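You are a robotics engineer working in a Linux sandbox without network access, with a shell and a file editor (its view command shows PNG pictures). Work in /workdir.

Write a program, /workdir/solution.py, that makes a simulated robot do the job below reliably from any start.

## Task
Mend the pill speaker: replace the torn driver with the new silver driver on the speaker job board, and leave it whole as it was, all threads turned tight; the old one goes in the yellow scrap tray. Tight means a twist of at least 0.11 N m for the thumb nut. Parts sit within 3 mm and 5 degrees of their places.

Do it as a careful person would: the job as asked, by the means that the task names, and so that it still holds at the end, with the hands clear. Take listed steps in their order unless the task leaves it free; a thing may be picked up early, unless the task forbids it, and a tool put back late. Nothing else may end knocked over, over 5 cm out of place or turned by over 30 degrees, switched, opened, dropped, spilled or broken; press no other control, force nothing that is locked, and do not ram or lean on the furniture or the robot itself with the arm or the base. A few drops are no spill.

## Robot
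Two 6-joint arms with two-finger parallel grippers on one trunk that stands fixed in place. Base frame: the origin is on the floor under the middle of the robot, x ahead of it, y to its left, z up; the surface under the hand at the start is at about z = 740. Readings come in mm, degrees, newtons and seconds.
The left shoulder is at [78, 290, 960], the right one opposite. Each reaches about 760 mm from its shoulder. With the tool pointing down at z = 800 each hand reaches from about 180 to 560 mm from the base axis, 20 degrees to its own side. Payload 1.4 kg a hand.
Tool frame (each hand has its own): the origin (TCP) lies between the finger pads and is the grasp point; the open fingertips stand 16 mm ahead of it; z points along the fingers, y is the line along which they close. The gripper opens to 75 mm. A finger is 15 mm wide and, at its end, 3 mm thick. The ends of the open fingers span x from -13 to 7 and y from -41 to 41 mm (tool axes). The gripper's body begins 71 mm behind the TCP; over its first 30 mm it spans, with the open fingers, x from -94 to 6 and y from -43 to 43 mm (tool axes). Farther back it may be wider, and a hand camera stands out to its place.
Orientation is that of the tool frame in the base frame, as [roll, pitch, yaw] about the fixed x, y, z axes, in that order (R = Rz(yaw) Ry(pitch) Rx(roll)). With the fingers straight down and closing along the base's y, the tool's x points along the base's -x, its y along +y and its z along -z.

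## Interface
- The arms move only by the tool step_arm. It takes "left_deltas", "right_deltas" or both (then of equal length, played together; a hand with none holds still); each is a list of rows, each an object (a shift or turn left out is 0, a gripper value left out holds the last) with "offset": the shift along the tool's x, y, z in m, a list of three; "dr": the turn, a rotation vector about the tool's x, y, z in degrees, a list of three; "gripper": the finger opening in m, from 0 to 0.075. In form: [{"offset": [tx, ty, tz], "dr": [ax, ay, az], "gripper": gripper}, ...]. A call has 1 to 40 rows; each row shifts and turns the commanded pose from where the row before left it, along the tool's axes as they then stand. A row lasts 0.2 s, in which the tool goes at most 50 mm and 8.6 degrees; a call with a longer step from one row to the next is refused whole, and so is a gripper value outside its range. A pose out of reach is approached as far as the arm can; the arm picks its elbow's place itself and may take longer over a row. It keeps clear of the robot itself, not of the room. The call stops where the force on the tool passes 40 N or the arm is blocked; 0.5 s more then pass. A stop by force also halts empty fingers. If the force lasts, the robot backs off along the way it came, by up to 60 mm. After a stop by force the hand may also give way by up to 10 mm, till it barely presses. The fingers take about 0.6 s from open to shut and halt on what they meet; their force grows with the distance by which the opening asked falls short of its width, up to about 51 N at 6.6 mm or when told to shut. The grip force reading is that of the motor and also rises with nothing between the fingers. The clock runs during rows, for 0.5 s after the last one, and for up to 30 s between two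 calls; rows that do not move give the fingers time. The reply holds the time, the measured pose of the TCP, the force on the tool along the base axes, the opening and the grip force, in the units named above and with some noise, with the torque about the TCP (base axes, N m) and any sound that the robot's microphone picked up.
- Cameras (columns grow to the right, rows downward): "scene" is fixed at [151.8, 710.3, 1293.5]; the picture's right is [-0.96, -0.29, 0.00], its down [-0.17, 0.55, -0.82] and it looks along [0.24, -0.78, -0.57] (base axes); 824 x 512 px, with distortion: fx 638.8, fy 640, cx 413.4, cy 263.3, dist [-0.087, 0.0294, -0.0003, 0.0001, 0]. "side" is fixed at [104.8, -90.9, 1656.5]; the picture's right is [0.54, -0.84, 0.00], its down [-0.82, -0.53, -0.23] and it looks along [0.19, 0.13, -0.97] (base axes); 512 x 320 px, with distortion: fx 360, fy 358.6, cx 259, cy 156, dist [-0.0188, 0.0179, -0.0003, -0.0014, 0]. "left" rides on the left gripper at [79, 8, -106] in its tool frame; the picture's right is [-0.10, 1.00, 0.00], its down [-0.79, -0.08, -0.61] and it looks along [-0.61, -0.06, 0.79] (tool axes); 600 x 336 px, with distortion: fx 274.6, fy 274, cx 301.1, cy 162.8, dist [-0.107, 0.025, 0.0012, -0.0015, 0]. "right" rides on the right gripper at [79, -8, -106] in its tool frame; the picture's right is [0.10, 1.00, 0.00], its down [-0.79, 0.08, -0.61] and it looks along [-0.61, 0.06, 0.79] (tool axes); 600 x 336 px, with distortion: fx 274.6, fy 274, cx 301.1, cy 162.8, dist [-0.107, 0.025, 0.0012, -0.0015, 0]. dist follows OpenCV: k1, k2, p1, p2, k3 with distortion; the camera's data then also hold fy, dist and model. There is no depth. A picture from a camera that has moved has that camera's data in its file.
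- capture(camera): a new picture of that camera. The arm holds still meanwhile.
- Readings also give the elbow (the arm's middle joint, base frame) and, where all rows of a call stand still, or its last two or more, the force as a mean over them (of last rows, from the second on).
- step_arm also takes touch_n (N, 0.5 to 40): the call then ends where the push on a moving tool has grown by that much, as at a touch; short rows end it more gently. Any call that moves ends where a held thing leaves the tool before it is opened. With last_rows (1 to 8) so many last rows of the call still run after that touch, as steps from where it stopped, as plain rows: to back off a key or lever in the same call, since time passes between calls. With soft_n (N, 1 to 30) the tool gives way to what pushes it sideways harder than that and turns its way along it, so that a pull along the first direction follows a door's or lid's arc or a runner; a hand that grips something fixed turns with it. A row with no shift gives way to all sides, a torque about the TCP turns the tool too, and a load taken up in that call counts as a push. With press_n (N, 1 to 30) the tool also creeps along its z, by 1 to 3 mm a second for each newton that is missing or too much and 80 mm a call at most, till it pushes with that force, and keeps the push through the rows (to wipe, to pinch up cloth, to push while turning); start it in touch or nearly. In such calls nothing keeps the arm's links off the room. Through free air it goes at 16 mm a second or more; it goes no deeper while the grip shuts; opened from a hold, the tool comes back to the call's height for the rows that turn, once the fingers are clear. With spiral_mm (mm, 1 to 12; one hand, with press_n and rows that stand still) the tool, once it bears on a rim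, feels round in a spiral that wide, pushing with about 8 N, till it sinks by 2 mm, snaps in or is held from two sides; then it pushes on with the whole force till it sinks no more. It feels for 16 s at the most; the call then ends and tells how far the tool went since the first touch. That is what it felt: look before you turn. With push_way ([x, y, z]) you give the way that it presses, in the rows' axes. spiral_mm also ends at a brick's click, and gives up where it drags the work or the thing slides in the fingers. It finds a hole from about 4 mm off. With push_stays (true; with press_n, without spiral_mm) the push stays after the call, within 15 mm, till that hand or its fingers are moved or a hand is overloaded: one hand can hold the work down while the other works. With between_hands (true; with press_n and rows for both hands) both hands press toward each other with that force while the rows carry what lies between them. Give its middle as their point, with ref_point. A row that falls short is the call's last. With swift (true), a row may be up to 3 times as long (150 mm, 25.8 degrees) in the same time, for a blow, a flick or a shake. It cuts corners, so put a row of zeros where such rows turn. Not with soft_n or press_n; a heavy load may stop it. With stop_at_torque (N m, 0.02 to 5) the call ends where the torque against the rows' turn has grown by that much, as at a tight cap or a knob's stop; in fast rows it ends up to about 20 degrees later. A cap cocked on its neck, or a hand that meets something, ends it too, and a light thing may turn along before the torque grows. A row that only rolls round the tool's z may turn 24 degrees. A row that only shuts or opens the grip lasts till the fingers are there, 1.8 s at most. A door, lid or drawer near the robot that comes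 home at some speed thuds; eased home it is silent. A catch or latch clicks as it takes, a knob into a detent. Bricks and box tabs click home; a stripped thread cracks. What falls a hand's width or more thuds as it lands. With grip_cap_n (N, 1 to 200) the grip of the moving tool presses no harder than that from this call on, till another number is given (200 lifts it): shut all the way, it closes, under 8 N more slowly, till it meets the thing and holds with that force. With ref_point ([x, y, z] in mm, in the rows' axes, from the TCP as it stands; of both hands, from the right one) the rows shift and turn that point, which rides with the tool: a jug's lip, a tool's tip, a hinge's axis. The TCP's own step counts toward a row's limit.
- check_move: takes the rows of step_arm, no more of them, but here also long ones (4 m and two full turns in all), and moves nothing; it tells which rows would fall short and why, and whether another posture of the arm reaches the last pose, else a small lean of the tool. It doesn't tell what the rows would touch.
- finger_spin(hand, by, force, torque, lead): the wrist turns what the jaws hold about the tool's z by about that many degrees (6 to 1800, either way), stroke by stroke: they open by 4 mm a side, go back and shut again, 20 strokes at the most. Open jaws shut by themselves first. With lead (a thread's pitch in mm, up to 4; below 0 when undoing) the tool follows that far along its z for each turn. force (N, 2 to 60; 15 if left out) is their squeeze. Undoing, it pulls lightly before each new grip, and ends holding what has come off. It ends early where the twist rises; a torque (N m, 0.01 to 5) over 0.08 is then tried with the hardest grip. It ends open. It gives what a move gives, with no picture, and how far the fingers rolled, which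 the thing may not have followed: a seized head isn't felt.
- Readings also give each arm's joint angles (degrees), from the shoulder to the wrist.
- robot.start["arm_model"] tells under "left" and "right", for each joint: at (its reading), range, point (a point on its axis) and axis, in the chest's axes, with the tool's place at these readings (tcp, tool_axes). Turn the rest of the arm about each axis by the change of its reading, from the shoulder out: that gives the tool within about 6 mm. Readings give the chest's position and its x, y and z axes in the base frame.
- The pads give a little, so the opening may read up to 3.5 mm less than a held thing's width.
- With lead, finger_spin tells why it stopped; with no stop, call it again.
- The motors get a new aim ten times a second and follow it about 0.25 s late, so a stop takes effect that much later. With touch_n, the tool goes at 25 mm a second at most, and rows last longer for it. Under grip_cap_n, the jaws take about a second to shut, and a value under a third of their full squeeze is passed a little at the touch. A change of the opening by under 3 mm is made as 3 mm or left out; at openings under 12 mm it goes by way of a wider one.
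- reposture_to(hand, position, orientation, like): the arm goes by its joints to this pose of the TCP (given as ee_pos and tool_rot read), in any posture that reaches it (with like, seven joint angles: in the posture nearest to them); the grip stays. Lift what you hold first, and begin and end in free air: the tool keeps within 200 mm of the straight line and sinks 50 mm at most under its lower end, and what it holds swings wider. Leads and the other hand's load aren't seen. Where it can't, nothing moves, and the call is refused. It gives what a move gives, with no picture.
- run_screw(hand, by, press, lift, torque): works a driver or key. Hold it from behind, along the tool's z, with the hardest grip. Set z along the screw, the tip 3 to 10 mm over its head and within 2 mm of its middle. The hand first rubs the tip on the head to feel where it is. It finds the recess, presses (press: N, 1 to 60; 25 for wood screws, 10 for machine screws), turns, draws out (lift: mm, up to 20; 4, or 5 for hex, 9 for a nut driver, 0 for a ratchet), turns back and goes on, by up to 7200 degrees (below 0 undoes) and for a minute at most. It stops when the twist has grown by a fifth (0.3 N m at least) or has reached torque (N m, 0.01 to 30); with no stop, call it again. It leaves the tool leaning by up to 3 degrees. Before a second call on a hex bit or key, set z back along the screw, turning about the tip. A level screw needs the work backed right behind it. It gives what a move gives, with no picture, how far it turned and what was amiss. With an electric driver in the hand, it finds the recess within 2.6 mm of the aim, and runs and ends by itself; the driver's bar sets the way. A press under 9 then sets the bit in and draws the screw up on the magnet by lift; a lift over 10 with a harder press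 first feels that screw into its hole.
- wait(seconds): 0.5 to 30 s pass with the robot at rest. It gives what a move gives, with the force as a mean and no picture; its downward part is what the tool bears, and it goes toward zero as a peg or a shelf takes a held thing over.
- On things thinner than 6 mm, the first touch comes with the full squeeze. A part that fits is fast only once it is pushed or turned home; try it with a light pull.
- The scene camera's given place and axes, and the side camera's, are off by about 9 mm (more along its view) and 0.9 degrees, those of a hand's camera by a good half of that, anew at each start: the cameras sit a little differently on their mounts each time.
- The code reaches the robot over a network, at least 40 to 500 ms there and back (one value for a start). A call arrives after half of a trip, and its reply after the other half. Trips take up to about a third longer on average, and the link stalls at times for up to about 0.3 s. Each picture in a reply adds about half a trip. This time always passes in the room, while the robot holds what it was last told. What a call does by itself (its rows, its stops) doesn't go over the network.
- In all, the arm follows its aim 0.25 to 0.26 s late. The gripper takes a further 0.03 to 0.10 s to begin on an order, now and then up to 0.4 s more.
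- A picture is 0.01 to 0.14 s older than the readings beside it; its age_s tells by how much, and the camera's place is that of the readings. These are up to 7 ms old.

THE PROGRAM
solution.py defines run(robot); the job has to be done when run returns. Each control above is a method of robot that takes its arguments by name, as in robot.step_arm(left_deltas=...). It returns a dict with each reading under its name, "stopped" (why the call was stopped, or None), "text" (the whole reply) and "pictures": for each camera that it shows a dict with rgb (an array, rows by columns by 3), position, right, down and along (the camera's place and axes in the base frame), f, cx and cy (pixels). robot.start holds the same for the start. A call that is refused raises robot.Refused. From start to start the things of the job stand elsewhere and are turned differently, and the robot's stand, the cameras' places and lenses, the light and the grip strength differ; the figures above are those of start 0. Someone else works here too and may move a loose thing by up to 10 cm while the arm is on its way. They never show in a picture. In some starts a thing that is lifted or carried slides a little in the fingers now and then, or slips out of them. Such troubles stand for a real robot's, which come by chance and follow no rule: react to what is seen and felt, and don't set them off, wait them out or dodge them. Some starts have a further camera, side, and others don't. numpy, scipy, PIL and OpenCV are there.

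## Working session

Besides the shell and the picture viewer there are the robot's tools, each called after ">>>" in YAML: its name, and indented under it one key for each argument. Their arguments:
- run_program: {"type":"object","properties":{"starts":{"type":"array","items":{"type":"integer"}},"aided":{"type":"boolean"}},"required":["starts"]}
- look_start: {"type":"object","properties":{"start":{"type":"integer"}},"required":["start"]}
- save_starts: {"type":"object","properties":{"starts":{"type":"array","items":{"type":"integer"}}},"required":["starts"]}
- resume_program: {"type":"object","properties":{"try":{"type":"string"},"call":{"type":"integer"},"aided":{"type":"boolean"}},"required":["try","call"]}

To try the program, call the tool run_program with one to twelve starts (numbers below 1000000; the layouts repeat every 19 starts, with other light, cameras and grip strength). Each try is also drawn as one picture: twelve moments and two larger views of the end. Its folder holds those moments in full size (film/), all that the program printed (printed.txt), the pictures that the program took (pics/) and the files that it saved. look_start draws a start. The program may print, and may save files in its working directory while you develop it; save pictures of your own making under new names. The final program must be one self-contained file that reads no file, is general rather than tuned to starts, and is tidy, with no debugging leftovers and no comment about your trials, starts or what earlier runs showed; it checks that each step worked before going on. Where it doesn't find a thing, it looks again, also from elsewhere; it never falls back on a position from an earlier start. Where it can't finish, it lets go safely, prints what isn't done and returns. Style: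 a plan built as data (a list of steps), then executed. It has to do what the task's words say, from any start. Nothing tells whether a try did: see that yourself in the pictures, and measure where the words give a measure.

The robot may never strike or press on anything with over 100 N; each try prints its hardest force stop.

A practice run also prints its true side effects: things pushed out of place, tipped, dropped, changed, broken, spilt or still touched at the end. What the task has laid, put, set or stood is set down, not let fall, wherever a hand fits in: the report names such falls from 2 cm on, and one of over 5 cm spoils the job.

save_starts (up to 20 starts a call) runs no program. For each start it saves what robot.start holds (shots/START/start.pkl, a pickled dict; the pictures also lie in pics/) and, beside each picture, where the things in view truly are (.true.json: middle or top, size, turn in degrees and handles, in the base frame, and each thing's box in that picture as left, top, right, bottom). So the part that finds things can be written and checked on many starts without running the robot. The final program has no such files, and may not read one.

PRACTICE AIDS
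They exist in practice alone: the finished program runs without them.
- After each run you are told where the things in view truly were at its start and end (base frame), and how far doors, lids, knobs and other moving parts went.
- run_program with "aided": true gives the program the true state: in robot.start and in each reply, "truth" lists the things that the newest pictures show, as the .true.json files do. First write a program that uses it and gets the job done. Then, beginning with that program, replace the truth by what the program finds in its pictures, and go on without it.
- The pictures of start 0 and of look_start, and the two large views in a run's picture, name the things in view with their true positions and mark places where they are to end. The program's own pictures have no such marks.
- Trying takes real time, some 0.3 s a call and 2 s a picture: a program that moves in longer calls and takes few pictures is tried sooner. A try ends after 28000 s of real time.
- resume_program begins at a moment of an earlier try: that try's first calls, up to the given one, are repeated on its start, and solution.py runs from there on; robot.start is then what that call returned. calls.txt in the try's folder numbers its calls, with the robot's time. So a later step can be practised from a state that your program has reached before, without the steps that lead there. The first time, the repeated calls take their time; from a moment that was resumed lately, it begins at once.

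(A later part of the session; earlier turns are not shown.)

```bash
cd /workdir && cat src/30_arm.py src/40_parts.py
```

```text
# ---------------------------------------------------------------- arms

FRICTION = np.array([0.22, 1.25, 0.78, 0.58, 0.65, 0.6])    # degrees a joint trails its aim, as a rule
DROOP = np.array([0, -0.22, -0.17, 0, 0, 0])                # degrees its aim leads it either way
STIFFNESS = np.radians([80, 80, 80, 10, 10, 10])            # N m per degree
POSTURE = np.array([0, 30, 75, 72, 90, 0.0])
STILL, UP = {"offset": [0, 0, 0]}, np.array([0, 0, 1.0])
WRIST = np.array([-44, 0, -190.0])                          # in the tool frame
PLAY = np.array([0.17, 0.04, 0.02, 0.03, 0.06, 0.03])       # degrees a link trails its motor


def tool_reading(reply, side):
    return pose_of(reply[side + "_ee_pos"],
                   Rotation.from_euler("xyz", reply[side + "_tool_rot"], degrees=True).as_matrix())


def camera_reading(picture):
    axes = np.array([picture["right"], picture["down"], picture["along"]]).T
    return pose_of(picture["position"], Rotation.from_matrix(axes).as_matrix())


class Arm:
    """One arm: its readings, its calibration, and moves that allow for its soft joints."""

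    def __init__(self, robot, side):
        start = robot.start
        self.robot, self.side, self.sign = robot, side, 1 if side == "left" else -1
        self.chain = Chain(start["arm_model"][side], pose_of(start["chest position"], np.array(start["chest axes"]).T))
        self.set_errors(np.zeros((3, 6)))
        self.mount = self.given_mount = inv(tool_reading(start, side)) @ camera_reading(start["pictures"][side])
        self.load, self.droop, self.friction = np.zeros(3), DROOP, FRICTION
        self.other = self.part = None
        self.unsure = self.learned = self.parked = False
        self.note(start)
        self.aim = self.joints

    def note(self, reply):
        joints = np.array(reply[self.side + "_joint angles"])[Chain.USED]
        self.joints = self.chain.inverse(tool_reading(reply, self.side), joints)[0]
        if reply.get("stopped"):
            self.aim, self.unsure = self.joints, True
        self.width = reply[self.side + "_width"]
        self.twist = reply[self.side + "_moment"][2]

    def call(self, control, **arguments):
        reply = control(**arguments)
        self.note(reply)
        self.other.note(reply)
        return reply

    # -- where the links truly are

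    def set_errors(self, errors):
        """Rows, each in units of its likely size: the joints' offsets, their sag, the tool's shift and the base's tilt."""
        self.errors = errors
        middle = at(400, 0, 800)
        self.base = middle @ nudged(np.eye(4), errors[2] * [0, 0, 0, 0.7, 0.7, 0.7]) @ inv(middle)

    def leverage(self, joints):
        """Per joint: how much more the wrist's weight bears on it than usual, and its turn per mm of the tool."""
        pose, slope = self.chain.forward(joints)
        back = np.swapaxes(slope, -1, -2)
        lever = pose[..., None, :3, :3] @ np.array([-44, 0, -110.0])
        weight = np.degrees(back[..., 2]) + np.cross(back[..., 3:], lever)[..., 2]
        return weight / 100 + [0, 4, 2.6, 0, 0, 0], np.linalg.solve(back @ slope + 1e-4 * np.eye(6), back[..., :3])

    def links(self, joints, leverage=None):
        """The links' true angles at some readings. The shift fades as the arm stretches."""
        strain, turns = self.leverage(joints) if leverage is None else leverage
        shift = turns @ (self.errors[2, :3] * 20)
        shift /= np.maximum(1, norm(shift, axis=-1, keepdims=True) / 12)
        return joints + self.errors[0] * [0.6, 0.7, 0.7, 3, 1.5, 3] + self.errors[1] * strain * 0.3 + shift

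    def trail(self):
        return PLAY * np.clip((self.aim - self.joints) / 0.3, -1, 1)

    @property
    def pose(self):
        return self.base @ self.chain.forward(self.links(self.joints) - self.trail())[0]

    def solve(self, poses, start=None):
        """Joint readings at which the tool truly stands at the poses, and the degrees left to the limits."""
        if start is None:
            start = np.broadcast_to(POSTURE, poses.shape[:-2] + (6,)).copy()
            bearing = self.bearing(poses @ np.r_[WRIST, 1])
            start[..., 0] = bearing * self.chain.axes[0, 2]
            start[..., 5] = wrapped(bearing - heading_of(poses)) * self.chain.axes[0, 2]
        links, miss = self.chain.inverse(inv(self.base) @ poses, start)
        joints = links
        for _ in range(2 if len(poses) > 200 else 5):
            joints = joints + links - self.links(joints)
        room = np.minimum(joints - self.chain.low, self.chain.high - joints)
        room[..., 2] -= 15
        return joints, np.where(miss < 0.5, room.min(-1), -90)

    # -- moving

    def balance(self, joints, force):
        """The aim at which the tool, at these joints, gives a force (N), and how far friction lets the aim be off it."""
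        strain = self.leverage(joints)[0] * [0, 1, 0, 0, 0, 0]
        bend = np.degrees(np.divide(force, 1000) @ self.chain.forward(joints)[1][..., :3, :]) / STIFFNESS
        return joints + self.droop + 0.09 * strain + bend, np.maximum(0.1, self.friction - 0.37 * strain)

    def rows(self, aims, grip=None, swift=False):
        """Rows for step_arm that take the aim through these joint values."""
        rows, poses = [], self.chain.forward(np.vstack([self.aim, aims]))[0]
        for before, after in zip(poses, poses[1:]):
            whole = gap(before, after)
            parts = int(max(norm(whole[:3]) / 48, norm(whole[3:]) / 8.3) / (3 if swift else 1)) + 1
            for part in range(parts):
                axes = nudged(before, whole * part / parts)[:3, :3]
                rows.append({"offset": (whole[:3] @ axes / parts / 1000).tolist(),
                             "dr": (whole[3:] @ axes / parts).tolist()})
        if grip is not None:
            rows[0]["gripper"] = grip / 1000
        self.aim, self.parked = aims[-1], False
        return rows

    def lead(self, poses):
        """Aims that take the tool through the poses, ahead of its friction and its load."""
        joints, room = self.solve(np.array(poses))
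        if room[0] < -60:
            joints[0], room[0] = self.joints, 0
        met = np.nonzero(room > -60)[0]
        joints = np.array([np.interp(np.arange(len(poses)), met, column[met]) for column in joints.T]).T
        astray = (self.base @ self.chain.forward(self.links(joints))[0] - poses)[:, :3, 3]
        if room[-1] < -5 or astray[:, 2].min() < -15 or norm(astray, axis=1).max() > 80:
            raise Trouble(f"the {self.side} arm can't reach {poses[-1][:3, 3].round()}")
        middle, friction = self.balance(self.joints, np.zeros(3))
        way, ways, reached = np.clip((self.aim - middle) / friction, -1, 1), [], joints[0]
        for target in joints[1:]:
            moves = abs(target - reached) > 0.04
            way, reached = np.where(moves, np.sign(target - reached), way), np.where(moves, target, reached)
            ways.append(way)
        self.way = np.where(abs(joints[-1] - joints[max(-3, -len(joints))]) > 0.4, way, 0)
        middle, friction = self.balance(joints, self.load)
        return np.clip(middle + np.array(ways[:1] + ways) * (friction + PLAY), self.chain.low + 0.5, self.chain.high - 0.5)

    def bearing(self, point):
        way = np.asarray(point)[..., :2] - self.chain.points[0, :2]
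        return np.degrees(np.arctan2(way[..., 1], way[..., 0]))

    def line(self, start, end, speed):
        """Poses after start up to end, so many mm apart, turning the way that the wrist can."""
        first, last = (self.bearing(pose[:3, 3]) + wrapped(heading_of(pose) - self.bearing(pose[:3, 3]))
                       for pose in (start, end))
        rest = gap(start, nudged(end, np.r_[0, 0, 0, 0, 0, first - last]))
        count = int(max(norm(rest[:3]) / speed, (norm(rest[3:]) + abs(last - first)) / min(7, speed / 3))) + 1
        return [nudged(nudged(start, rest * share), np.r_[0, 0, 0, 0, 0, (last - first) * share])
                for share in np.arange(1, count + 1) / count]

    def path(self, goals, speed):
        poses = [self.pose]
        for goal in goals:
            poses += self.line(poses[-1], goal, speed)
        return self.lead(poses)

    def send(self, rows, rest=1, **options):
        rows = rows + [STILL] * rest
        for first in range(0, len(rows), 40):
            reply = self.call(self.robot.step_arm, **{self.side + "_deltas": rows[first:first + 40]}, **options)
            if reply["stopped"]:
                if "stop_at_torque" in options and "torque" in reply["stopped"]:
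                    return True
                raise Trouble(f"the {self.side} arm {reply['stopped'].split(';')[0]}")
        if abs(self.aim - self.joints)[[0, 5]].max() > 12:
            self.aim, self.unsure = self.joints, True
            raise Trouble(f"the {self.side} arm fell short of its rows")
        return False

    def reset(self):
        """Tell the arm to stand where it is, so that its aim is known again."""
        pose, joints = self.chain.forward(self.joints)[0], self.joints
        try:
            self.call(self.robot.reposture_to, hand=self.side, position=pose[:3, 3].tolist(),
                      orientation=Rotation.from_matrix(pose[:3, :3]).as_euler("xyz", degrees=True).tolist(),
                      like=np.insert(joints, 2, 0).tolist())
            self.aim, self.unsure = joints, False
        except self.robot.Refused:
            self.send(self.pushing(joints, self.load))

    def move(self, *goals, speed=35, grip=None, rest=1, free=True):
        """Go through the goals; in free air, learn from the end how far the joints trail."""
        self.send(self.rows(self.path(goals, speed), grip), rest)
        if free and rest and self.followed(goals[-1]):
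            middle, friction = self.balance(self.joints, self.load)
            surprise = 0.1 * np.clip(self.aim - middle - self.way * friction, -0.5, 0.5)
            self.droop, self.friction = self.droop + surprise * abs(self.way), self.friction + surprise * self.way

    def followed(self, goal, again=True):
        """Whether the joints are near their aim. If not, and the goal is close, it is tried once more."""
        middle, friction = self.balance(self.joints, self.load)
        if (abs(self.aim - middle) - friction).max() < 2:
            return True
        self.reset()
        if not again or norm(gap(goal, self.pose)[:3]) > 25:
            raise Blocked(f"the {self.side} arm is held back")
        self.send(self.rows(self.path([goal], 8)))
        self.followed(goal, again=False)
        return False

    def approach(self, goal, tolerance, drop):
        """Come onto a pose with every joint running as it will for a drop from there, and trim till the pose is met."""
        target, below = self.solve(np.array([goal, raised(goal, -drop)]))[0]
        way = np.where(below - target < -0.2, -1, 1)
        run = way * np.maximum(abs(below - target) * 12 / drop, [0.6, 0.6, 0.6, 1, 1, 1])
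        middle, friction = self.balance(target, self.load)
        ahead, trim = way * (friction + PLAY), 0
        for attempt in range(6):
            back = middle - run - ahead
            self.send(self.rows(np.array([(self.aim + back) / 2, back, back]
                                         + [middle + ahead + trim - run * share for share in (0.75, 0.5, 0.25, 0)])))
            if not self.followed(goal):
                continue
            miss = gap(goal, self.pose)
            if max(norm(miss[:2]), abs(miss[2]) / 3, 1.5 * norm(miss[3:])) < tolerance * (1 + attempt / 8):
                break
            trim = np.clip(trim + (1 if attempt == 0 else 0.6) * (target - self.joints + self.trail()), -1, 1)

    def onward(self, drop, speed=3):
        """Go on straight down, keeping each joint's lead."""
        start = self.pose
        joints = self.solve(np.array([start] + self.line(start, raised(start, -drop), speed)))[0]
        self.send(self.rows(self.aim + joints[1:] - joints[0]))

    def rise(self, height):
        """Go up; at the end of the arm's reach, toward the shoulder too."""
        pose = self.pose
        inward = (self.chain.points[0] - pose[:3, 3])[:2]
        goals = at(*np.outer(inward / norm(inward), [0, 10, 25, 50]), height) @ pose
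        self.move(goals[(self.solve(goals)[1] > 0).argmax()], speed=8, free=False)

    def pushing(self, joints, force):
        """Rows that make the tool, held at these joints, push with a force."""
        return self.rows(self.aim + np.outer([0.25, 0.5, 0.75, 1], self.balance(joints, force)[0] - self.aim))

    def grip(self, width, force=200):
        self.send([{"gripper": width / 1000}], rest=0, grip_cap_n=force)

    # -- looking

    def look(self):
        """A picture of the hand's camera, with the gripper masked out."""
        picture = self.robot.capture(camera=self.side)["pictures"][self.side]
        self.joints = self.chain.inverse(camera_reading(picture) @ inv(self.given_mount), self.joints)[0]
        tool = self.pose
        view = View(picture, tool @ self.mount)
        view.tool, view.joints, view.trail, view.arm = tool, self.joints, self.trail(), self.side
        outline = np.vstack([FINGER, [[5, 0, -50], [5, 30, -62], [-55, 25, -62]]]) + [0, self.width / 2, 0]
        for side in (1, -1):
            view.hide(placed(tool, outline[:7] * [1, side, 1]))
            view.hide(placed(tool, outline[[0, 1, 6, 7, 8, 9, 10]] * [1, side, 1]))
        view.free[258:, 100:500] = 0
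        return view


# ---------------------------------------------------------------- the parts
# A part's frame has its origin in the middle of its underside, and x along its length.

GRILLE_TOP = BOARD + 60
STUD_X, DRIVER_X, STUD_TOP = 92.8, 47.8, 54.7
DARK, PALE = np.ones(3) / 3, -np.ones(3) / 3
BRASS, BLUE, GREEN = np.array([-0.6, -0.2, 0.8]), np.array([1, 0, -1.0]), np.array([1, -1, 0.0])

HOLES, STUDS = (DRIVER_X, -DRIVER_X), (STUD_X, -STUD_X)

NUT_EDGES = [Edge(np.vstack([disc(10.2, 0), disc(10.2, 10)]), BRASS)]
DRIVER_EDGES = [Edge(np.vstack([disc(19, 23), disc(18.3, 24.3), disc(16.7, 25)]), DARK), Edge(slab(46, 46, 4.5, 23))] + [
    Edge(disc(1.7, 23, x, y), DARK) for x in (-18, 18) for y in (-18, 18)]
GASKET_EDGES = [Edge(np.vstack([slab(212, 50, 25, 0), slab(212, 50, 25, 5)]), BLUE)] + [
    Edge(disc(19.8, z, x), -BLUE, side) for x in HOLES for z, side in ((0, -1), (5, 1))]
PLATE_EDGES = [Edge(slab(212, 50, 25, 4)), Edge(slab(212, 50, 25, 0), None, 1), Edge(slab(30, 12, 0.5, 13))] + [
    Edge(disc(19.8, z, x), None, side) for x in HOLES for z, side in ((0, -1), (4, 0))] + [Edge(disc(3, 4, x)) for x in STUDS]
UNDER_PLATE_EDGES = [Edge(slab(212, 50, 25, 35.7), BLUE, 1)] + [Edge(disc(19.8, 35.7, x), -BLUE, -1) for x in HOLES]
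TRAY_EDGES = [Edge(np.vstack([slab(100, 85, 8, 0), slab(100, 85, 8, 20)]), BRASS)]
CIRCUIT_EDGES = [Edge(slab(34, 38.5, 0.5, 27.3), GREEN)]


def shifted(edges, pose):
    return [Edge(placed(pose, edge.solid), edge.colour, edge.side) for edge in edges]


def stud_edges(low, colour):
    return [Edge(np.vstack([disc(2.5, low, x), disc(2.5, STUD_TOP - 1.2, x), disc(1.4, STUD_TOP, x)]), colour)
            for x in STUDS]


class Part:
    """A thing of the job: its shape, how it is gripped, and where it is now."""

    def __init__(self, name, size, edges=None, across=0, tips=0, headings=(), back=0, force=30, weight=0.0,
                 seat=None, entry=0, slack=0):
        self.name, self.size, self.edges, self.weight = name, size, edges, weight
        self.across, self.force = across, force     # the width that the fingers grip, and how hard
        self.tips, self.headings, self.back = tips, headings, back      # where the fingertips go, and which ways round
        self.seat, self.entry = seat, entry         # its place in the housing, and the height at which it is free of it
        self.slack = slack                          # it has gone in if it is no higher than this over its place
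        self.seated, self.seen = seat is not None, name == "speaker"     # seen: from close by
        self.pose = self.held = self.spot = None    # when loose; in the tool frame when held; the spot kept for it
        self.sag = 0.0                              # when held, an end may hang so much lower than is known
        self.long, self.round = size[0] > 2 * size[1], size[0] < 30
        self.swing = 0 if self.round else 45 if size[0] == size[1] else 90     # a wider turn shows nothing new
        self.opening, self.hover = min(75, across + 22), max(40, size[2] - tips + 18)

    def grasp(self, heading, lean=0):
        return at(yaw=heading) @ hand_at(-self.back, 0, self.tips + 4 + lean / 12, 0, lean) @ at(z=-12)

    def hull(self):
        length, width, height = self.size
        radius = width / 2 if self.long or self.round else 4
        return np.vstack([slab(length, width, radius, 0), slab(length, width, radius, height)])

    def spine(self):
        """Points and a radius, whose circles cover the ground that the part takes."""
        length, width, _ = self.size
        along = np.linspace(-1, 1, 7) * (length - width) / 2 if self.long else [0]
        return np.outer(along, [1, 0, 0]), width / 2 if self.long or self.round else 0.65 * width


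class Nut(Part):
    """A thumb nut, and what is learned while it is turned."""

    def __init__(self, name, x):
        super().__init__(name, (20.4, 20.4, 10), NUT_EDGES, 20, 0, (0, 90, 180, 270), seat=at(x, 0, 45), entry=10,
                         slack=2.5)
        self.rise = 0.0     # how far up its stud it is
        self.begin(at())

    def begin(self, pose):
        """Keep where the nut is to stay, and start anew on how far a stroke drags it and how a back swing lands."""
        self.home, self.walk, self.landing = pose[:2, 3], np.zeros(2), np.array([0, 0, 2.0])


def make_parts():
    along, across, square = (0, 180), (90, 270), (0, 90, 180, 270)
    driver = dict(size=(46, 46, 25), edges=DRIVER_EDGES, across=46, tips=16, headings=square, weight=0.5,
                  entry=15, slack=7)
    parts = [
        Part("speaker", (230, 58, 60), None, 58, 3, along, force=60, weight=6),
        Part("grille", (230, 58, 38), None, 58, 12, along, back=20, force=60, weight=1, seat=at(z=22), entry=24,
             slack=12),
        Nut("first nut", STUD_X),
        Nut("second nut", -STUD_X),
        Part("plate", (212, 50, 13), PLATE_EDGES, 30, 5, across, weight=0.5, seat=at(z=40.7), entry=14, slack=5),
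        Part("gasket", (212, 50, 5), GASKET_EDGES, 50, -0.5, along, seat=at(z=35.7), entry=19, slack=4.5),
        Part("good driver", seat=at(-DRIVER_X, 0, 13.6), **driver),
        Part("torn driver", seat=at(DRIVER_X, 0, 13.6), **driver),
        Part("new driver", **driver),
        Part("tray", (100, 85, 20), TRAY_EDGES)]
    return {part.name: part for part in parts}
```

```bash
cd /workdir && cat src/50_bench.py src/52_eyes.py
```

```text
# ---------------------------------------------------------------- the bench, and moving over it

SHELF_X = 182                       # the robot's own base plate stands out over the bench this far
BODY = [(at(), (SHELF_X + 10, 600), 868), (at(78, 290), (60, 60), 1100), (at(78, -290), (60, 60), 1100)]
HOME = (270, 320, 960)
EASY = 20                           # so many mm or joint degrees to spare are enough


def placed_all(poses, points):
    return points @ np.swapaxes(poses[..., :3, :3], -1, -2) + poses[..., None, :3, 3]


def hand_points(opening):
    """The corners of the fingers, the gripper's body, its camera and the wrist, in the tool frame."""
    finger = np.array([[6, 3, 16], [-6, 3, 16], [5, 8, -12], [-25, 7, -6], [-49, 12, -32], [5, 22, -47]])
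    side = np.vstack([finger + [0, opening / 2, 0], [[-94, 43, -71], [6, 55, -71], [100, 22, -95], [-44, 40, -190]]])
    return np.vstack([side, side * [1, -1, 1], [[0, 0, 16], [-49, 0, -32]]])


def beside(points, block):
    """How far points are from a block (pose, half length and width, top), seen from above."""
    pose, half, _ = block
    return norm((abs((points[..., :2] - pose[:2, 3]) @ pose[:2, :2]) - half).clip(0), axis=-1)


class Bench:
    """The two arms, and what is known of the things before them."""

    def __init__(self, robot):
        self.robot = robot
        self.left, self.right = self.arms = Arm(robot, "left"), Arm(robot, "right")
        self.left.other, self.right.other = self.right, self.left
        self.parts, self.clutter = make_parts(), []
        self.speaker, self.grille, self.tray = (self.parts[name] for name in ("speaker", "grille", "tray"))
        self.board = self.worker = self.holder = self.place = self.origin = None
        self.sightings, self.stands, self.barred = [], [], []

    def where(self, part):
        if part.held is not None:
            return next(arm for arm in self.arms if arm.part is part).pose @ part.held
        return self.where(self.speaker) @ part.seat if part.seated else part.pose

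    def loose(self):
        return [part for part in self.parts.values() if not part.seated and part.held is None and part.pose is not None]

    def housed(self, part):
        """Whether a part is in or on the housing."""
        spot = placed(inv(self.speaker.pose), self.where(part)[:3, 3])
        return part is not self.speaker and abs(spot[0]) < 115 and abs(spot[1]) < 29

    def blocks(self, *skip, kept=False):
        """What stands on and round the board; with kept, also the spots kept for parts."""
        things = [(part, part.pose) for part in self.loose()]
        if kept:
            things += [(part, part.spot) for part in self.parts.values() if part.spot is not None]
        return BODY + self.clutter + [
            (pose, np.array(part.size[:2]) / 2, pose[2, 3] + part.size[2]) for part, pose in things if part not in skip]

    @staticmethod
    def room(points, blocks):
        """The least clearance of each set of points; being above a block counts threefold."""
        return np.min([np.maximum(beside(points, block), 3 * (points[..., 2] - block[2])).min(-1)
                       for block in blocks], 0)

    def reach(self, arm, tools, blocks, opening=75, hover=0):
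        """What a hand has to spare at each tool pose: in its joints, round it, and for its camera's sight."""
        other = (at(HOME[0], -arm.sign * HOME[1]), (110, 80), 2000)
        ease = np.minimum(EASY, 2 * (placed_all(tools, arm.given_mount[None, :3, 3])[:, 0, 0] - SHELF_X + 12))
        ease = np.minimum(ease, arm.sign * placed_all(tools, WRIST[None])[:, 0, 1] + HOME[1] - 165)
        ease[abs(wrapped(heading_of(tools) - arm.bearing(tools[:, :3, 3]))) > 125] = -90
        for pose in (pose for side, pose in self.barred if side == arm.side):
            ease[norm(tools[:, :2, 3] - pose[:2, 3], axis=1) + abs(wrapped(heading_of(tools) - heading_of(pose))) < 45] = -90
        for measure in (lambda poses: self.room(placed_all(poses, hand_points(opening)), blocks + [other]),
                        lambda poses: arm.solve(poses)[1], lambda poses: arm.solve(raised(poses, hover))[1] + 6):
            good = ease >= 0
            if good.any():
                ease[good] = np.minimum(ease[good], measure(tools[good]))
        return np.where(ease > 0, ease, -90)

    def travel(self, arm, goal, grip=None):
        """Take a hand to a pose, with the other one out of the way."""
        if arm.other.part is None:
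            self.park(arm.other)
        self.cross(arm, goal, grip)

    def cross(self, arm, goal, grip=None):
        """Go to a pose over all that is in the way; what is carried stays as low as it can."""
        if arm.unsure:
            arm.reset()
        part, body = arm.part, hand_points(75)
        speed, margin = (45, 30) if part is None else (20, 12)
        if part is not None:
            length, width, _ = part.size
            under = [[x, y, -part.sag] for x in np.linspace(-length / 2, length / 2, 7) for y in (-width / 2, width / 2)]
            body = np.vstack([body, placed(part.held, under)])
        poses = np.array([arm.pose] + arm.line(arm.pose, goal, speed))
        points = placed_all(poses, body)
        floor = np.full(points.shape[:2], BOARD + (-4 if part is self.speaker else 18))
        for block in self.blocks():
            floor = np.where(beside(points, block) < 20, np.maximum(floor, block[2]), floor)
        lifts = ndi.maximum_filter1d((floor + margin - points[..., 2]).max(1).clip(0), 3)
        try:
            arm.move(*raised(poses, lifts), goal, speed=speed * 1.2, grip=grip)
        except Blocked:
            self.barred.append((arm.side, goal))
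            raise

    def park(self, arm):
        if not arm.parked:
            self.cross(arm, hand_at(HOME[0], arm.sign * HOME[1], HOME[2]))
            arm.parked = True

    @staticmethod
    def pushes(joints, forces):
        """The arguments of step_arm for both hands to push with forces, at joints; both are given by arm."""
        rows = {arm.side + "_deltas": arm.pushing(joints[arm], force) for arm, force in forces.items()}
        length = max(map(len, rows.values())) + 2
        return {name: part + [STILL] * (length - len(part)) for name, part in rows.items()}

    def push_both(self, joints, forces):
        """Push with both hands at once; returns whether a pop was heard."""
        reply = self.left.call(self.robot.step_arm, **self.pushes(joints, forces))
        popped = "heard: pop" in reply["text"]
        if reply["stopped"] and not popped:
            raise Trouble(f"the arms {reply['stopped'].split(';')[0]}")
        return popped

    def keep_clear(self, joints, forces):
        """Whether the arms' aims would keep clear of each other in such a push."""
        aims = self.left.aim, self.right.aim
        text = self.robot.check_move(**self.pushes(joints, forces))["text"]
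        self.left.aim, self.right.aim = aims
        return "other arm" not in text


# ---------------------------------------------------------------- looking

OVERVIEWS = ((265, 300, 0, -5), (370, 300, 0, 0), (360, 130, 0, 5), (265, 110, 0, -5), (290, 30, -50, 15))
LEVEL = (3, 3, 1.2, 0.4, 0.4, 1.5)      # how far a thing that stands on the board may be off, along and about its axes
# swing off the arm's bearing, lean, distance, and the place along the grille
VIEWPOINTS = ((0, 10, 190, 0), (-50, 0, 170, 25), (-80, 15, 190, -25), (-30, 26, 170, 0), (25, -5, 170, -25),
              (80, 0, 175, 20), (55, 22, 200, 0), (-100, -5, 180, 0), (100, -5, 180, 0))


def viewpoint(target, heading, lean, distance):
    """The tool pose whose camera sees the target above the fingers, from that distance."""
    pose, angle = hand_at(heading=heading, lean=lean), np.radians(np.clip(46 - lean, 13, 22))
    sight = [79, 0, -106] + distance * np.array([-np.sin(angle), 0, np.cos(angle)])
    return at(*(np.asarray(target) - pose[:3, :3] @ sight)) @ pose


def dark_patches(colours):
    grey = np.nan_to_num(colours[..., 0], nan=-1)
    return (ndi.grey_closing(grey, 45) - grey > 0.3) & (abs(colours[..., 1]) < 0.2) & (abs(colours[..., 2]) < 0.06)


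class Eyes(Bench):
    """Calibration, and finding things in the pictures of the hands' cameras."""

    def learn_camera(self, arm):
        """Find where the camera sits on its hand, from the fingers' outlines against the room."""
        for attempt in range(3):
            shots = []
            for width in (35, 75):
                views = []
                for k in (0, 1) if width == 35 else (1, 0):
                    arm.move(hand_at(360, arm.sign * (220 + 40 * k), 1080 + 20 * k,
                                     arm.sign * (5 + 10 * k - 20 * attempt), 62 + 6 * k + 8 * attempt),
                             speed=45, grip=width, rest=3)
                    views.append(arm.look())
                views[0].log = np.maximum(views[0].log, views[1].log)
                shots.append((views[0], arm.width))
            mount, agree = fit_mount(shots, arm.mount)
            if agree > 0.75:
                arm.mount = mount
                return
        raise Trouble(f"the {arm.side} camera doesn't show its fingers clearly")

    def calibrate(self):
        """Fit the joints' errors and the speaker's places to all sightings of the grille; returns the worst miss."""
        groups = [(arm, [np.array(column) for column in zip(*[s[1:] for s in self.sightings if s[0] == arm.side])])
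                  for arm in self.arms]
        groups = [(arm, columns, arm.leverage(columns[0])) for arm, columns in groups if columns]
        count = 18 * len(groups)

        def misses(values):
            x, y, yaw = values[count:].reshape(-1, 3).T
            result, priors, tops = [], [values[:count]], at(x, y, GRILLE_TOP, yaw)
            for (arm, columns, leverage), errors in zip(groups, values[:count].reshape(-1, 3, 6)):
                joints, trail, stand, seen, weight = columns
                arm.set_errors(errors)
                tools = arm.base @ arm.chain.forward(arm.links(joints, leverage) - trail)[0]
                result.append((weight @ gap(seen, inv(tools @ arm.mount) @ tops[stand])[..., None]).ravel())
                usual = arm.chain.forward(np.array([POSTURE, arm.links(POSTURE)]))[0][:, :, 3]
                priors.append((arm.base @ usual[1] - usual[0])[:3] / 2.5)
            return np.concatenate(result + priors)

        start = np.concatenate([arm.errors.ravel() for arm, _, _ in groups] + self.stands)
        values = least_squares(misses, start, loss="soft_l1", f_scale=3, x_scale="jac", max_nfev=20).x
        self.stands = list(values[count:].reshape(-1, 3))
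        x, y, yaw = self.stands[-1]
        self.speaker.pose = at(x, y, BOARD, yaw)
        return abs(misses(values)[:6 * len(self.sightings)]).max()

    def sight(self, arm, stand):
        """Look at the grille, and take what is seen into the calibration; stand numbers the speaker's place."""
        view = arm.look()
        found = sight_grille(view, levelled(self.speaker.pose, GRILLE_TOP))
        if found is None:
            return False
        top, weight = found
        if stand == len(self.stands):
            self.stands.append(np.r_[top[:2, 3], yaw_of(top)])
        self.sightings.append((arm.side, view.joints, view.trail, stand, inv(view.pose) @ top, weight))
        if self.calibrate() > 15:
            raise Trouble("the speaker has been moved")
        return True

    def vantage(self, arm, target, heading, lean=0, distance=190):
        """Go where the camera sees a point, leaning more and turning less if need be; returns whether the arm could."""
        swing = wrapped(heading - arm.bearing(target))
        poses = np.array([viewpoint(target, heading - less * swing, more, distance)
                          for less in (0, 0.4, 0.7) for more in range(lean, 43, 8)])
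        poses = raised(poses, (GRILLE_TOP + 45 - poses[:, 2, 3]).clip(0))
        good = self.reach(arm, poses, self.blocks()) > 6
        if good.any():
            self.travel(arm, poses[good.argmax()], grip=75)
        return good.any()

    def learn_arms(self, *rounds):
        """Look at the grille from several sides while it stands still; each round is an arm and its viewpoints."""
        kept, errors, stand = list(self.sightings), [arm.errors for arm in self.arms], len(self.stands)
        try:
            for arm, viewpoints in rounds:
                seen = 0
                for swing, lean, distance, along in viewpoints:
                    top = self.speaker.pose @ at(z=GRILLE_TOP - BOARD)
                    target = placed(top, [along, 0, 0])
                    heading = arm.bearing(target) + arm.sign * swing
                    if abs(wrapped(heading - yaw_of(top), 180)) < 45:
                        target = placed(at(*top[:3, 3], heading), [-35, 0, 0])
                    seen += self.vantage(arm, target, heading, lean, distance) and self.sight(arm, stand)
                if seen < (1 if arm.learned else 2):
                    raise Trouble(f"the {arm.side} camera doesn't find the grille")
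        except Trouble:
            self.sightings, self.stands = kept, self.stands[:stand]
            for arm, old in zip(self.arms, errors):
                arm.set_errors(old)
            raise
        for arm, _ in rounds:
            arm.learned = True

    def overview(self, arm, height=0):
        views = []
        for x, y, heading, lean in OVERVIEWS:
            self.travel(arm, hand_at(x, arm.sign * y, 955 + height, arm.sign * heading, lean), grip=75)
            views.append(arm.look())
        return views

    def nearest(self, pose, arms):
        return sorted(arms, key=lambda arm: norm(pose[:2, 3] - arm.chain.points[0, :2]))

    def find_speaker(self):
        """Find the long dark thing with the grille's holes, and calibrate the arm that is nearer to it."""
        for scout in self.arms:
            for pose, length, _ in blobs(dark_patches(fused(self.overview(scout), 35)), 8000, 9)[:2]:
                arm, self.speaker.pose = self.nearest(pose, self.arms)[0], pose
                for swing in (0, 40, -40) if length > 150 else ():
                    if self.vantage(arm, raised(pose, 60)[:3, 3], arm.bearing(pose[:3, 3]) + swing, 10, 220):
                        found = self.match(arm.look(), self.speaker, pose)
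                        if found is not None:
                            self.speaker.pose = found
                            return self.learn_arms((arm, VIEWPOINTS))
        raise Trouble("the speaker isn't to be found")

    def find_board(self, grey):
        """The board is the large grey patch, which what stands on it may cut into pieces."""
        known = self.board is not None and self.inside(map_points()) > 15
        pieces = patches(grey | known, 25000, 5)
        for group in [*combinations(pieces, 1), *combinations(pieces, 2)]:
            pose, length, width = rectangle(np.vstack(group))
            if 620 < length < 700 and 230 < width < 360:
                break
        else:
            raise Trouble("the job board isn't to be found")
        self.board = pose @ at(yaw=-90), np.array([width, length]) / 2
        self.clutter = [(self.board[0] @ at(x, y), half, BOARD + 35) for x, y, half in (
            (width / 2 + 118, 0, (100, 600)), (0, length / 2 + 118, (400, 100)), (0, -length / 2 - 118, (400, 100)))]

    def survey(self):
        """Find the board, the tray, the new driver and whatever else stands on the board."""
        views = [view for arm in self.arms if arm.learned for view in self.overview(arm)]
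        new = self.parts["new driver"]
        for part in self.loose():
            if part.seen:
                for view in views:
                    view.hide(placed(part.pose, part.hull()), 3)
        bright, warm, green = np.moveaxis(fused(views), -1, 0)
        self.find_board((abs(warm) < 0.2) & (abs(green) < 0.06) & (bright < 0.6))
        inner = self.inside(map_points()) > 9
        yellow = ndi.binary_dilation(warm > 0.85, iterations=3)
        for pose, length, width in blobs(((abs(warm) > 0.25) | (abs(green) > 0.08)) & inner & ~yellow, 1500, 5):
            self.clutter.append((pose, (length / 2, width / 2), BOARD + 18))
        self.locate(views, self.tray, blobs((warm > 0.85) & inner, 3000))
        if not new.seen:
            maps = [fused([view for view in views if view.arm == arm.side], 22) for arm in self.arms if arm.learned]
            self.locate(views, new, [blob for colours in maps for blob in blobs(dark_patches(colours) & inner, 350)[:6]
                                     if blob[1] < 80])

    def inside(self, points):
        """How far points are inside the board's rim."""
        pose, half = self.board
        return (half - abs((points[..., :2] - pose[:2, 3]) @ pose[:2, :2])).min(-1)

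    @staticmethod
    def locate(views, part, guesses):
        """Find a part's shape at one of some blobs of the map, in the pictures that show most of it."""
        best = 0.12, None
        for guess, _, _ in guesses:
            guess = levelled(guess, BOARD)
            corners = placed(guess, part.hull())
            for view in sorted(views, key=lambda view: norm(view.pose[:3, 3] - guess[:3, 3])
                               / (view.shows(view.pixels(corners)).mean() + 0.01) ** 3)[:2]:
                pose, score = seek_shape(view, guess, part.edges, 25, part.swing)
                pose, agree = fit_shape(view, pose, part.edges, (3, 3, 1.5, 0.4, 0.4, 3), 5)
                best = max(best, (score * agree, pose), key=lambda found: found[0])
        if best[1] is None:
            raise Trouble(f"the {part.name} isn't to be found")
        part.pose = levelled(best[1], BOARD)

    def edges(self, part):
        """What shows of a part; of the open speaker, with the parts that are in it now."""
        if part is not self.speaker:
            return part.edges
        inside = {name: shifted(part.edges, part.seat) for name, part in self.parts.items() if part.seated and part.edges}
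        if "plate" in inside:
            return inside["plate"] + UNDER_PLATE_EDGES + ([] if len(inside) > 4 else stud_edges(45, None))
        if "gasket" in inside:
            return inside["gasket"] + stud_edges(41, PALE)
        return sum(inside.values(), CIRCUIT_EDGES + stud_edges(37, PALE))

    def shows_holes(self, part):
        return part is self.grille or part is self.speaker and self.grille.seated

    def match(self, view, part, guess, spread=LEVEL, span=12, drops=(0,)):
        """The part's pose in a picture, close to a guess or so many mm under it, or None."""
        if self.shows_holes(part):
            top = at(z=part.size[2])
            found = sight_grille(view, guess @ top)
            return None if found is None else found[0] @ inv(top)
        edges = self.edges(part)
        pose, _ = max((seek_shape(view, raised(guess, -drop), edges, span, min(5, part.swing)) for drop in drops),
                      key=lambda found: found[1])
        pose, agree = fit_shape(view, pose, edges, spread, 5 if len(drops) > 1 else 3)
        return pose if agree > 0.4 else None

    def sees(self, view, part):
        """Take a part's place from a picture, if that shows it about where it was."""
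        pose = self.match(view, part, levelled(part.pose, BOARD) if part in (self.speaker, self.tray) else part.pose)
        if pose is None or norm(gap(part.pose, pose)[:2]) > 20:
            return False
        part.pose, part.seen = pose, part is not self.tray
        return True

    def see(self, view, part):
        if not self.sees(view, part):
            raise Trouble(f"the {part.name} isn't where it was")

    def visit(self, arm, part):
        """Go and see a part from above, if need be from several sides."""
        top = placed(part.pose, [0, 0, part.size[2]])
        if not any(self.vantage(arm, top, arm.bearing(top) + swing, 0, 170) and self.sees(arm.look(), part)
                   for swing in (0, 40, -40, 80, -80)):
            raise Trouble(f"the {part.name} isn't where it was")

    def spot_in(self, view, part, last):
        """The part's pose in a picture, anywhere round a place and also on top of other things, or None."""
        for other in self.parts.values():
            alike = np.allclose(other.size[:2], part.size[:2]) or part.round and other is self.tray
            if alike and other is not part and not (other.seated and other.long):
                view.hide(placed(self.where(other), other.hull()), 5)
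        if self.shows_holes(part):
            return self.match(view, part, levelled(last, BOARD))
        edges, best = self.edges(part), (0.45 if part.round else 0.22, None)
        for height in (0,) if part is self.speaker else (0, 14, 28, 42):
            pose, score = seek_shape(view, levelled(last, BOARD + height), edges, 130, part.swing)
            pose, agree = fit_shape(view, pose, edges, (3, 3, 6, 5, 5, 3) if height else LEVEL, 8 if height else 5)
            if score * agree * (0.85 if height else 1) > best[0]:
                best = score * agree * (0.85 if height else 1), pose
        return best[1]

    def search(self, part):
        """Look for a part from several sides till two finds agree; the place where it was last counts as one."""
        finds = [part.pose]
        for arm in self.nearest(part.pose, [arm for arm in self.arms if arm.learned]):
            for swing, ahead in ((0, 0), (50, -30), (-50, -30), (0, 70), (90, -70), (-90, -70), (0, -70)):
                heading = arm.bearing(part.pose[:3, 3]) + swing
                target = placed(at(*part.pose[:2, 3], BOARD + part.size[2], heading), [ahead - 25, 0, 0])
                pose = self.spot_in(arm.look(), part, part.pose) if self.vantage(arm, target, heading, 0, 230) else None
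                if pose is not None:
                    if any(norm(gap(find, pose)[:3]) < 8 for find in finds):
                        part.pose, part.seen = pose, True
                        return True
                    finds.append(pose)
        return False

    def see_held(self, arm, fresh=False):
        """Measure how the hand holds its part; returns the picture, with that part masked out, and if it showed."""
        view, part = arm.look(), arm.part
        pose, tilts = view.tool @ part.held, np.where(abs(part.held[1, :2]) > 0.7, 0.6 if fresh else 3, 1)
        if part.round:
            spread, span = ((3, 3, 0.3, 0.3, 0.3, 0), 8) if fresh else ((0.4, 0.4, 3, 0.3, 0.3, 0), 0)
        else:
            spread, span = (3, 3, 2, *tilts, 1.5), 8 if fresh else 3
        found = None
        if part is not self.speaker:
            found = self.match(view, part, pose, spread, span, (0,) if fresh else (0, -3, 3, 6, 9))
        if found is not None:
            part.held = inv(view.tool) @ found
        view.hide(placed(view.tool @ part.held, part.hull()), 4)
        return view, found is not None

    def sits(self, part):
        """Whether a loose part, as it was last seen, lies in its seat."""
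        miss = inv(levelled(self.speaker.pose, BOARD) @ part.seat) @ part.pose
        return (abs(miss[:3, 3]) < [7, 7, 3.5]).all() and tilt_of(miss) < 3.5 and abs(wrapped(yaw_of(miss), 2 * part.swing)) < 5

    def tell_drivers_apart(self):
        """The torn driver has a brown flange, the good one a silver one."""
        arm, drivers = self.worker, [self.parts["good driver"], self.parts["torn driver"]]
        flange = np.array([[x * a, y * b, 23] for x, y in ((20, 13), (13, 20)) for a in (1, -1) for b in (1, -1)])
        middle = placed(self.speaker.pose, [0, 0, 35])
        for heading in wrapped(yaw_of(self.speaker.pose) + 90, 180) + np.array([0, 30, -30, 60, -60]):
            if self.vantage(arm, middle, heading, 0, 170):
                view = arm.look()
                self.see(view, self.speaker)
                spots = view.pixels(np.array([placed(self.where(part), flange) for part in drivers]))
                warmth = np.median(view.sample(view.log, spots) @ BLUE, axis=1)
                if view.shows(spots).all() and abs(warmth[0] - warmth[1]) > 0.1:
                    if warmth[0] > warmth[1]:
                        drivers[0].seat, drivers[1].seat = drivers[1].seat, drivers[0].seat
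                    self.parts["new driver"].seat = drivers[1].seat
                    return
        raise Trouble("the torn driver can't be told from the good one")
```

```bash
cd /workdir && cat src/dev.py exp/full.py exp/e28.py; cat tools/ed.py
```

```text
# ---------------------------------------------------------------- development only
import pickle, io, zlib, traceback, sys, time as _time, builtins
np.set_printoptions(precision=1, suppress=True, linewidth=200)
LOGF = None
def log(*a):
    global LOGF
    if LOGF is None: LOGF = open('log.txt', 'w')
    builtins.print(*a, file=LOGF, flush=True)
class Proxy:
    def __init__(s, robot, calls=0):
        s.r, s.start, s.Refused, s.calls, s.log, s.truth, s.time, s.last = robot, robot.start, robot.Refused, calls, [], {}, 0, robot.start
        s.keep(robot.start)
    def keep(s, rep):
        s.time = rep.get('time', s.time)
        if 'left_ee_pos' in rep: s.last = rep
        if rep.get('truth') is not None: s.truth = rep['truth']
    def __getattr__(s, name):
        if name.startswith('__') or name == 'r': raise AttributeError(name)
        f = getattr(s.r, name)
        def call(**kw):
            s.calls += 1
            rep = f(**kw); s.keep(rep)
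            if name != 'capture' and (rep.get('stopped') or extra(rep)): log('   !', s.calls, name, rep.get('stopped'), extra(rep))
            return rep
        return call
def extra(rep): return [l for l in rep['text'].split('\n') if l and not l.startswith(('right_', 'chest', 'left_', 'time', 'stops so')) and 'joints allow' not in l]
VIEWS, MOVES, FITS = [], [], []
_look = Arm.look
def look(self):
    v = _look(self); v.call = self.robot.calls; v.truth = self.robot.truth; v.width = self.width
    d = {k: x for k, x in v.__dict__.items() if k not in ('log', 'rgb', 'free')}
    d['png'] = cv2.imencode('.png', v.rgb)[1]; d['bits'] = np.packbits(v.free)
    VIEWS.append(d); return v
Arm.look = look
def tru(robot, name, near=None):
    c = [t for t in robot.truth if name in t['name']]
    if near is not None: c.sort(key=lambda t: norm(np.array(t['centre'][:2]) - near[:2]))
    return c[0] if c else None
def short(t): return '%s %s %s %s' % (t['name'].split()[-1] if 'driver' != t['name'].split()[-1] else t['name'][:4], [round(x, 1) for x in t['centre']], round(t['yaw'], 1), t.get('tilt'))
def tr(robot, *only):
    log('    T:', '; '.join(short(t) for t in robot.truth if any(o in t['name'] for o in only)))
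def dump(o, name):
    class Q(pickle.Pickler):
        def persistent_id(s, x):
            if isinstance(x, Proxy): return 'robot'
            if isinstance(x, type) and globals().get(x.__name__) is x and x.__name__ not in ('Rotation', 'cKDTree'): return 'class ' + x.__name__
    with open(name, 'wb') as f: Q(f).dump(o)
def load(name, robot=None):
    class U(pickle.Unpickler):
        def persistent_load(s, i): return robot if i == 'robot' else globals()[i[6:]]
    return U(open(name, 'rb')).load()
def views(run):
    out = []
    for d in load('/workdir/runs/%s/views.pkl' % run):
        v = View.__new__(View); v.__dict__ = d
        if 'png' in d: v.rgb = cv2.imdecode(d['png'], 1); v.free = np.unpackbits(d['bits'])[:336 * 600].reshape(336, 600)
        out.append(v)
    return out
View.__getattr__ = lambda s, n: s.__dict__.setdefault('log', np.log(s.rgb.astype(np.float32) + 30)) if n == 'log' else object.__getattribute__(s, n)
def drawn(v, pose, solids, im=None, k=3, colour=(255, 0, 255)):
    if im is None: im = cv2.resize(v.rgb, None, fx=k, fy=k, interpolation=cv2.INTER_CUBIC)
    for s in solids:
        px = outline(v, pose, s)[1]
        for p, ok in zip(px, v.shows(px)):
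            if ok: cv2.circle(im, tuple(np.round((p + .5) * k - .5).astype(int).tolist()), 1 if k > 1.9 else 0, colour, -1)
    return im
def crop(im, v, point, half=60, k=3):
    c = (v.pixels(point) * k).astype(int); h = half * k
    return np.pad(im, ((2 * h, 2 * h), (2 * h, 2 * h), (0, 0)))[max(c[1] + h, 0):max(c[1] + h, 0) + 2 * h, max(c[0] + h, 0):max(c[0] + h, 0) + 2 * h]
_send = Arm.send
def send(self, rows, rest=1, **o):
    q0 = self.joints
    try: return _send(self, rows, rest, **o)
    finally:
        r = self.robot.last
        MOVES.append(dict(arm=self.side, call=self.robot.calls, t=self.robot.time, q0=q0, q=self.joints, aim=self.aim, way=getattr(self, 'way', None), n=len(rows), rest=rest, o=o, F=r[self.side + '_contact_force'], M=r[self.side + '_moment'], w=self.width, f=r[self.side + '_finger_force'], stop=r.get('stopped'), pose=self.pose, friction=self.friction, droop=self.droop,
                          who='/'.join(f.name for f in traceback.extract_stack()[-6:-1] if f.name not in ('attempt', 'run', 'traced', 'move'))))
Arm.send = send
_fit_shape, LAST = fit_shape, [None, 0]
def fit_shape(*a, **k):
    LAST[:] = _fit_shape(*a, **k); return tuple(LAST)
_match = Eyes.match
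def match(self, view, part, guess, *a, **k):
    LAST[:] = None, 0
    pose = _match(self, view, part, guess, *a, **k)
    if isinstance(self.robot, Proxy):
        holes = self.shows_holes(part); got = pose if holes else LAST[0]
        FITS.append(dict(call=view.call, name=part.name, guess=guess, pose=got, edges=[Edge(slab(230, 58, 29, part.size[2]))] if holes else self.edges(part), agree=LAST[1], free=np.packbits(view.free), a=a, k=k))
        log('      c%d %s %s%s %s' % (view.call, view.arm[0], part.name, ' (held)' if part.held is not None else '', 'NONE' if pose is None else ''), *([] if got is None else [got[:3, 3], '%.1f' % yaw_of(got), 'd', gap(guess, got), 'ag %.2f' % LAST[1]]))
    return pose
Eyes.match = match
def trace(cls, *names):
    for name in names:
        def wrap(f, name=name):
            def traced(self, *a, **k):
                if not isinstance(self.robot, Proxy): return f(self, *a, **k)
                t0 = _time.process_time()
                what = [x.name if isinstance(x, Part) else x.side if isinstance(x, Arm) else '%s ease %.0f' % (x.arm.side, x.ease) if isinstance(x, Way) else '%s %.0f' % (x[:3, 3], yaw_of(x)) for x in a if isinstance(x, (Part, Arm, Way)) or isinstance(x, np.ndarray) and x.shape == (4, 4)]
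                log('  %s c%d t%.0f' % (name, self.robot.calls, self.robot.time), *what)
                r = f(self, *a, **k)
                if name in ('search', 'reallot'): log('    ->', r, 'cpu %.1f' % (_time.process_time() - t0), *([a[0].pose[:3, 3], '%.0f' % yaw_of(a[0].pose)] if a else []))
                if name == 'choose_place': log('    ->', r[:2, 3], '%.0f' % yaw_of(r), 'worker', self.worker.side, 'holder', self.holder and self.holder.side, 'cpu %.1f' % (_time.process_time() - t0))
                if name in ('put', 'fit', 'screw', 'press_home', 'unscrew'): tr(self.robot, 'nut', 'driver', 'plate', 'housing', 'grille')
                return r
            return traced
        setattr(cls, name, wrap(getattr(cls, name)))
trace(Hands, 'pick', 'put', 'insert', 'fit', 'pull_grille', 'press_home', 'unscrew', 'screw', 'start_nut', 'comes_off', 'choose_place', 'search', 'survey', 'reallot', 'learn_arms')
trace(Job, 'regroup')
_wiggle = Hands.wiggle
def wiggle(arm, middle, radius):
    z = arm.pose[2, 3]; _wiggle(arm, middle, radius); log('      c%d wiggle %.1f dz %.1f' % (arm.robot.calls, radius, arm.pose[2, 3] - z))
Hands.wiggle = staticmethod(wiggle)
_reset = Arm.reset
def reset(self):
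    if not self.unsure: log('      c%d reset %s lag' % (self.robot.calls, self.side), self.aim - self.balance(self.joints, self.load)[0])
    _reset(self)
Arm.reset = reset
_calibrate = Eyes.calibrate
def calibrate(self):
    r = _calibrate(self)
    if isinstance(self.robot, Proxy): log('      c%d cal %s n%d worst %.1f' % (self.robot.calls, self.sightings[-1][0][0], len(self.sightings), r), self.stands[-1])
    return r
Eyes.calibrate = calibrate
def finish(): dump(VIEWS, 'views.pkl'); dump(MOVES, 'moves.pkl'); dump(FITS, 'fits.pkl')
def mark(b, name):
    dump(b, name + '.pkl'); log('==== %s call %d t %.0f cpu %.0f' % (name, b.robot.calls, b.robot.time, _time.process_time()))
_init = Trouble.__init__
def trouble_init(self, *a):
    _init(self, *a)
    if LOGF: log('   TROUBLE', *a, ' @', '/'.join('%s:%d' % (f.name, f.lineno) for f in traceback.extract_stack()[-9:-1] if f.name not in ('attempt', 'run', 'traced', 'steps')))
Trouble.__init__ = trouble_init
def steps(job, first=0, last=99, tries=3):
    try:
        for index, (words, action, *names) in list(enumerate(PLAN))[first:last]:
            mark(job, 's%02d' % index); log('#', words)
            if not job.attempt(action, *[job.parts[n] for n in names], tries=tries):
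                print('FAILED at', index, words, 'call', job.robot.calls)
                return False
            finish()
        print('DONE call', job.robot.calls, 't', job.robot.time)
    except Exception:
        log(traceback.format_exc()); print(traceback.format_exc()[-400:])
    finally:
        mark(job, 'end'); finish()
def wake_any(robot, pattern, pkl):
    import glob, re
    found = []
    for f in glob.glob('/workdir/runs/%s/log.txt' % pattern):
        m = re.search(r'==== %s call (\d+) t (\d+)' % pkl, open(f).read())
        if m:
            run = f.split('/')[-2]; b = load('/workdir/runs/%s/%s.pkl' % (run, pkl), None)
            d = abs(float(m[2]) - robot.start.get('time', float(m[2])))
            for side, p in robot.start['pictures'].items():
                if side in ('left', 'right'):
                    a = getattr(b, side); d += norm((a.chain.forward(a.joints)[0] @ a.given_mount)[:3, 3] - p['position'])
            found.append((d, run, int(m[1])))
    d, run, call = min(found); print('woke', run, call, round(d, 1))
    return wake(robot, run, pkl, call)
def wake(robot, run, pkl, call):
    robot = Proxy(robot, call); b = load('/workdir/runs/%s/%s.pkl' % (run, pkl), robot)
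    for k, q in make_parts().items(): b.parts[k].edges = q.edges; b.parts[k].__dict__.setdefault('sag', 0.0)
    if 'left_ee_pos' in robot.start:
        for a in b.arms: a.note(robot.start)
    return b
def run(robot):
    steps(Job(Proxy(robot)))
def run(robot):
    b = wake_any(robot, '045*', 's12'); robot = b.robot
    part = b.parts['gasket']
    def show(what):
        v = arm.look(); t = tru(robot, 'gasket'); h = tru(robot, 'housing')
        log(what, 'hand', (inv(goal) @ arm.pose)[:3, 3] * [-1, 1, -1], 'gasket', np.subtract(t['centre'], h['centre']), t['tilt'], 'housing', h['centre'], [np.subtract(d['centre'], h['centre'])[:2] for d in robot.truth if 'silver' in d['name']])
    way = b.fetch(part); arm = way.arm; seat = part.seat
    for rep in range(4):
        b.insert(arm, seat, part.entry)
        goal = b.speaker.pose @ seat @ inv(part.held)
        show('inserted')
        for r in (0, 0.8, 1.4, 2.0):
            b.wiggle(arm, raised(goal, arm.pose[2, 3] - goal[2, 3]), r); show('r %.1f' % r)
        arm.load[2] = 0
        arm.move(raised(arm.pose, 28), speed=5, free=False)
    finish()
def sub(p,*pairs):
    p='/workdir/src/'+p; s=open(p).read()
    for a,b in zip(pairs[::2],pairs[1::2]):
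        assert s.count(a)==1,(p,a,s.count(a)); s=s.replace(a,b)
    open(p,'w').write(s)
def between(p,a,b,new):
    p='/workdir/src/'+p; s=open(p).read(); assert s.count(a)==1,(a,s.count(a)); i=s.index(a); j=s.index(b,i) if b else len(s); open(p,'w').write(s[:i]+new+s[j:])
```

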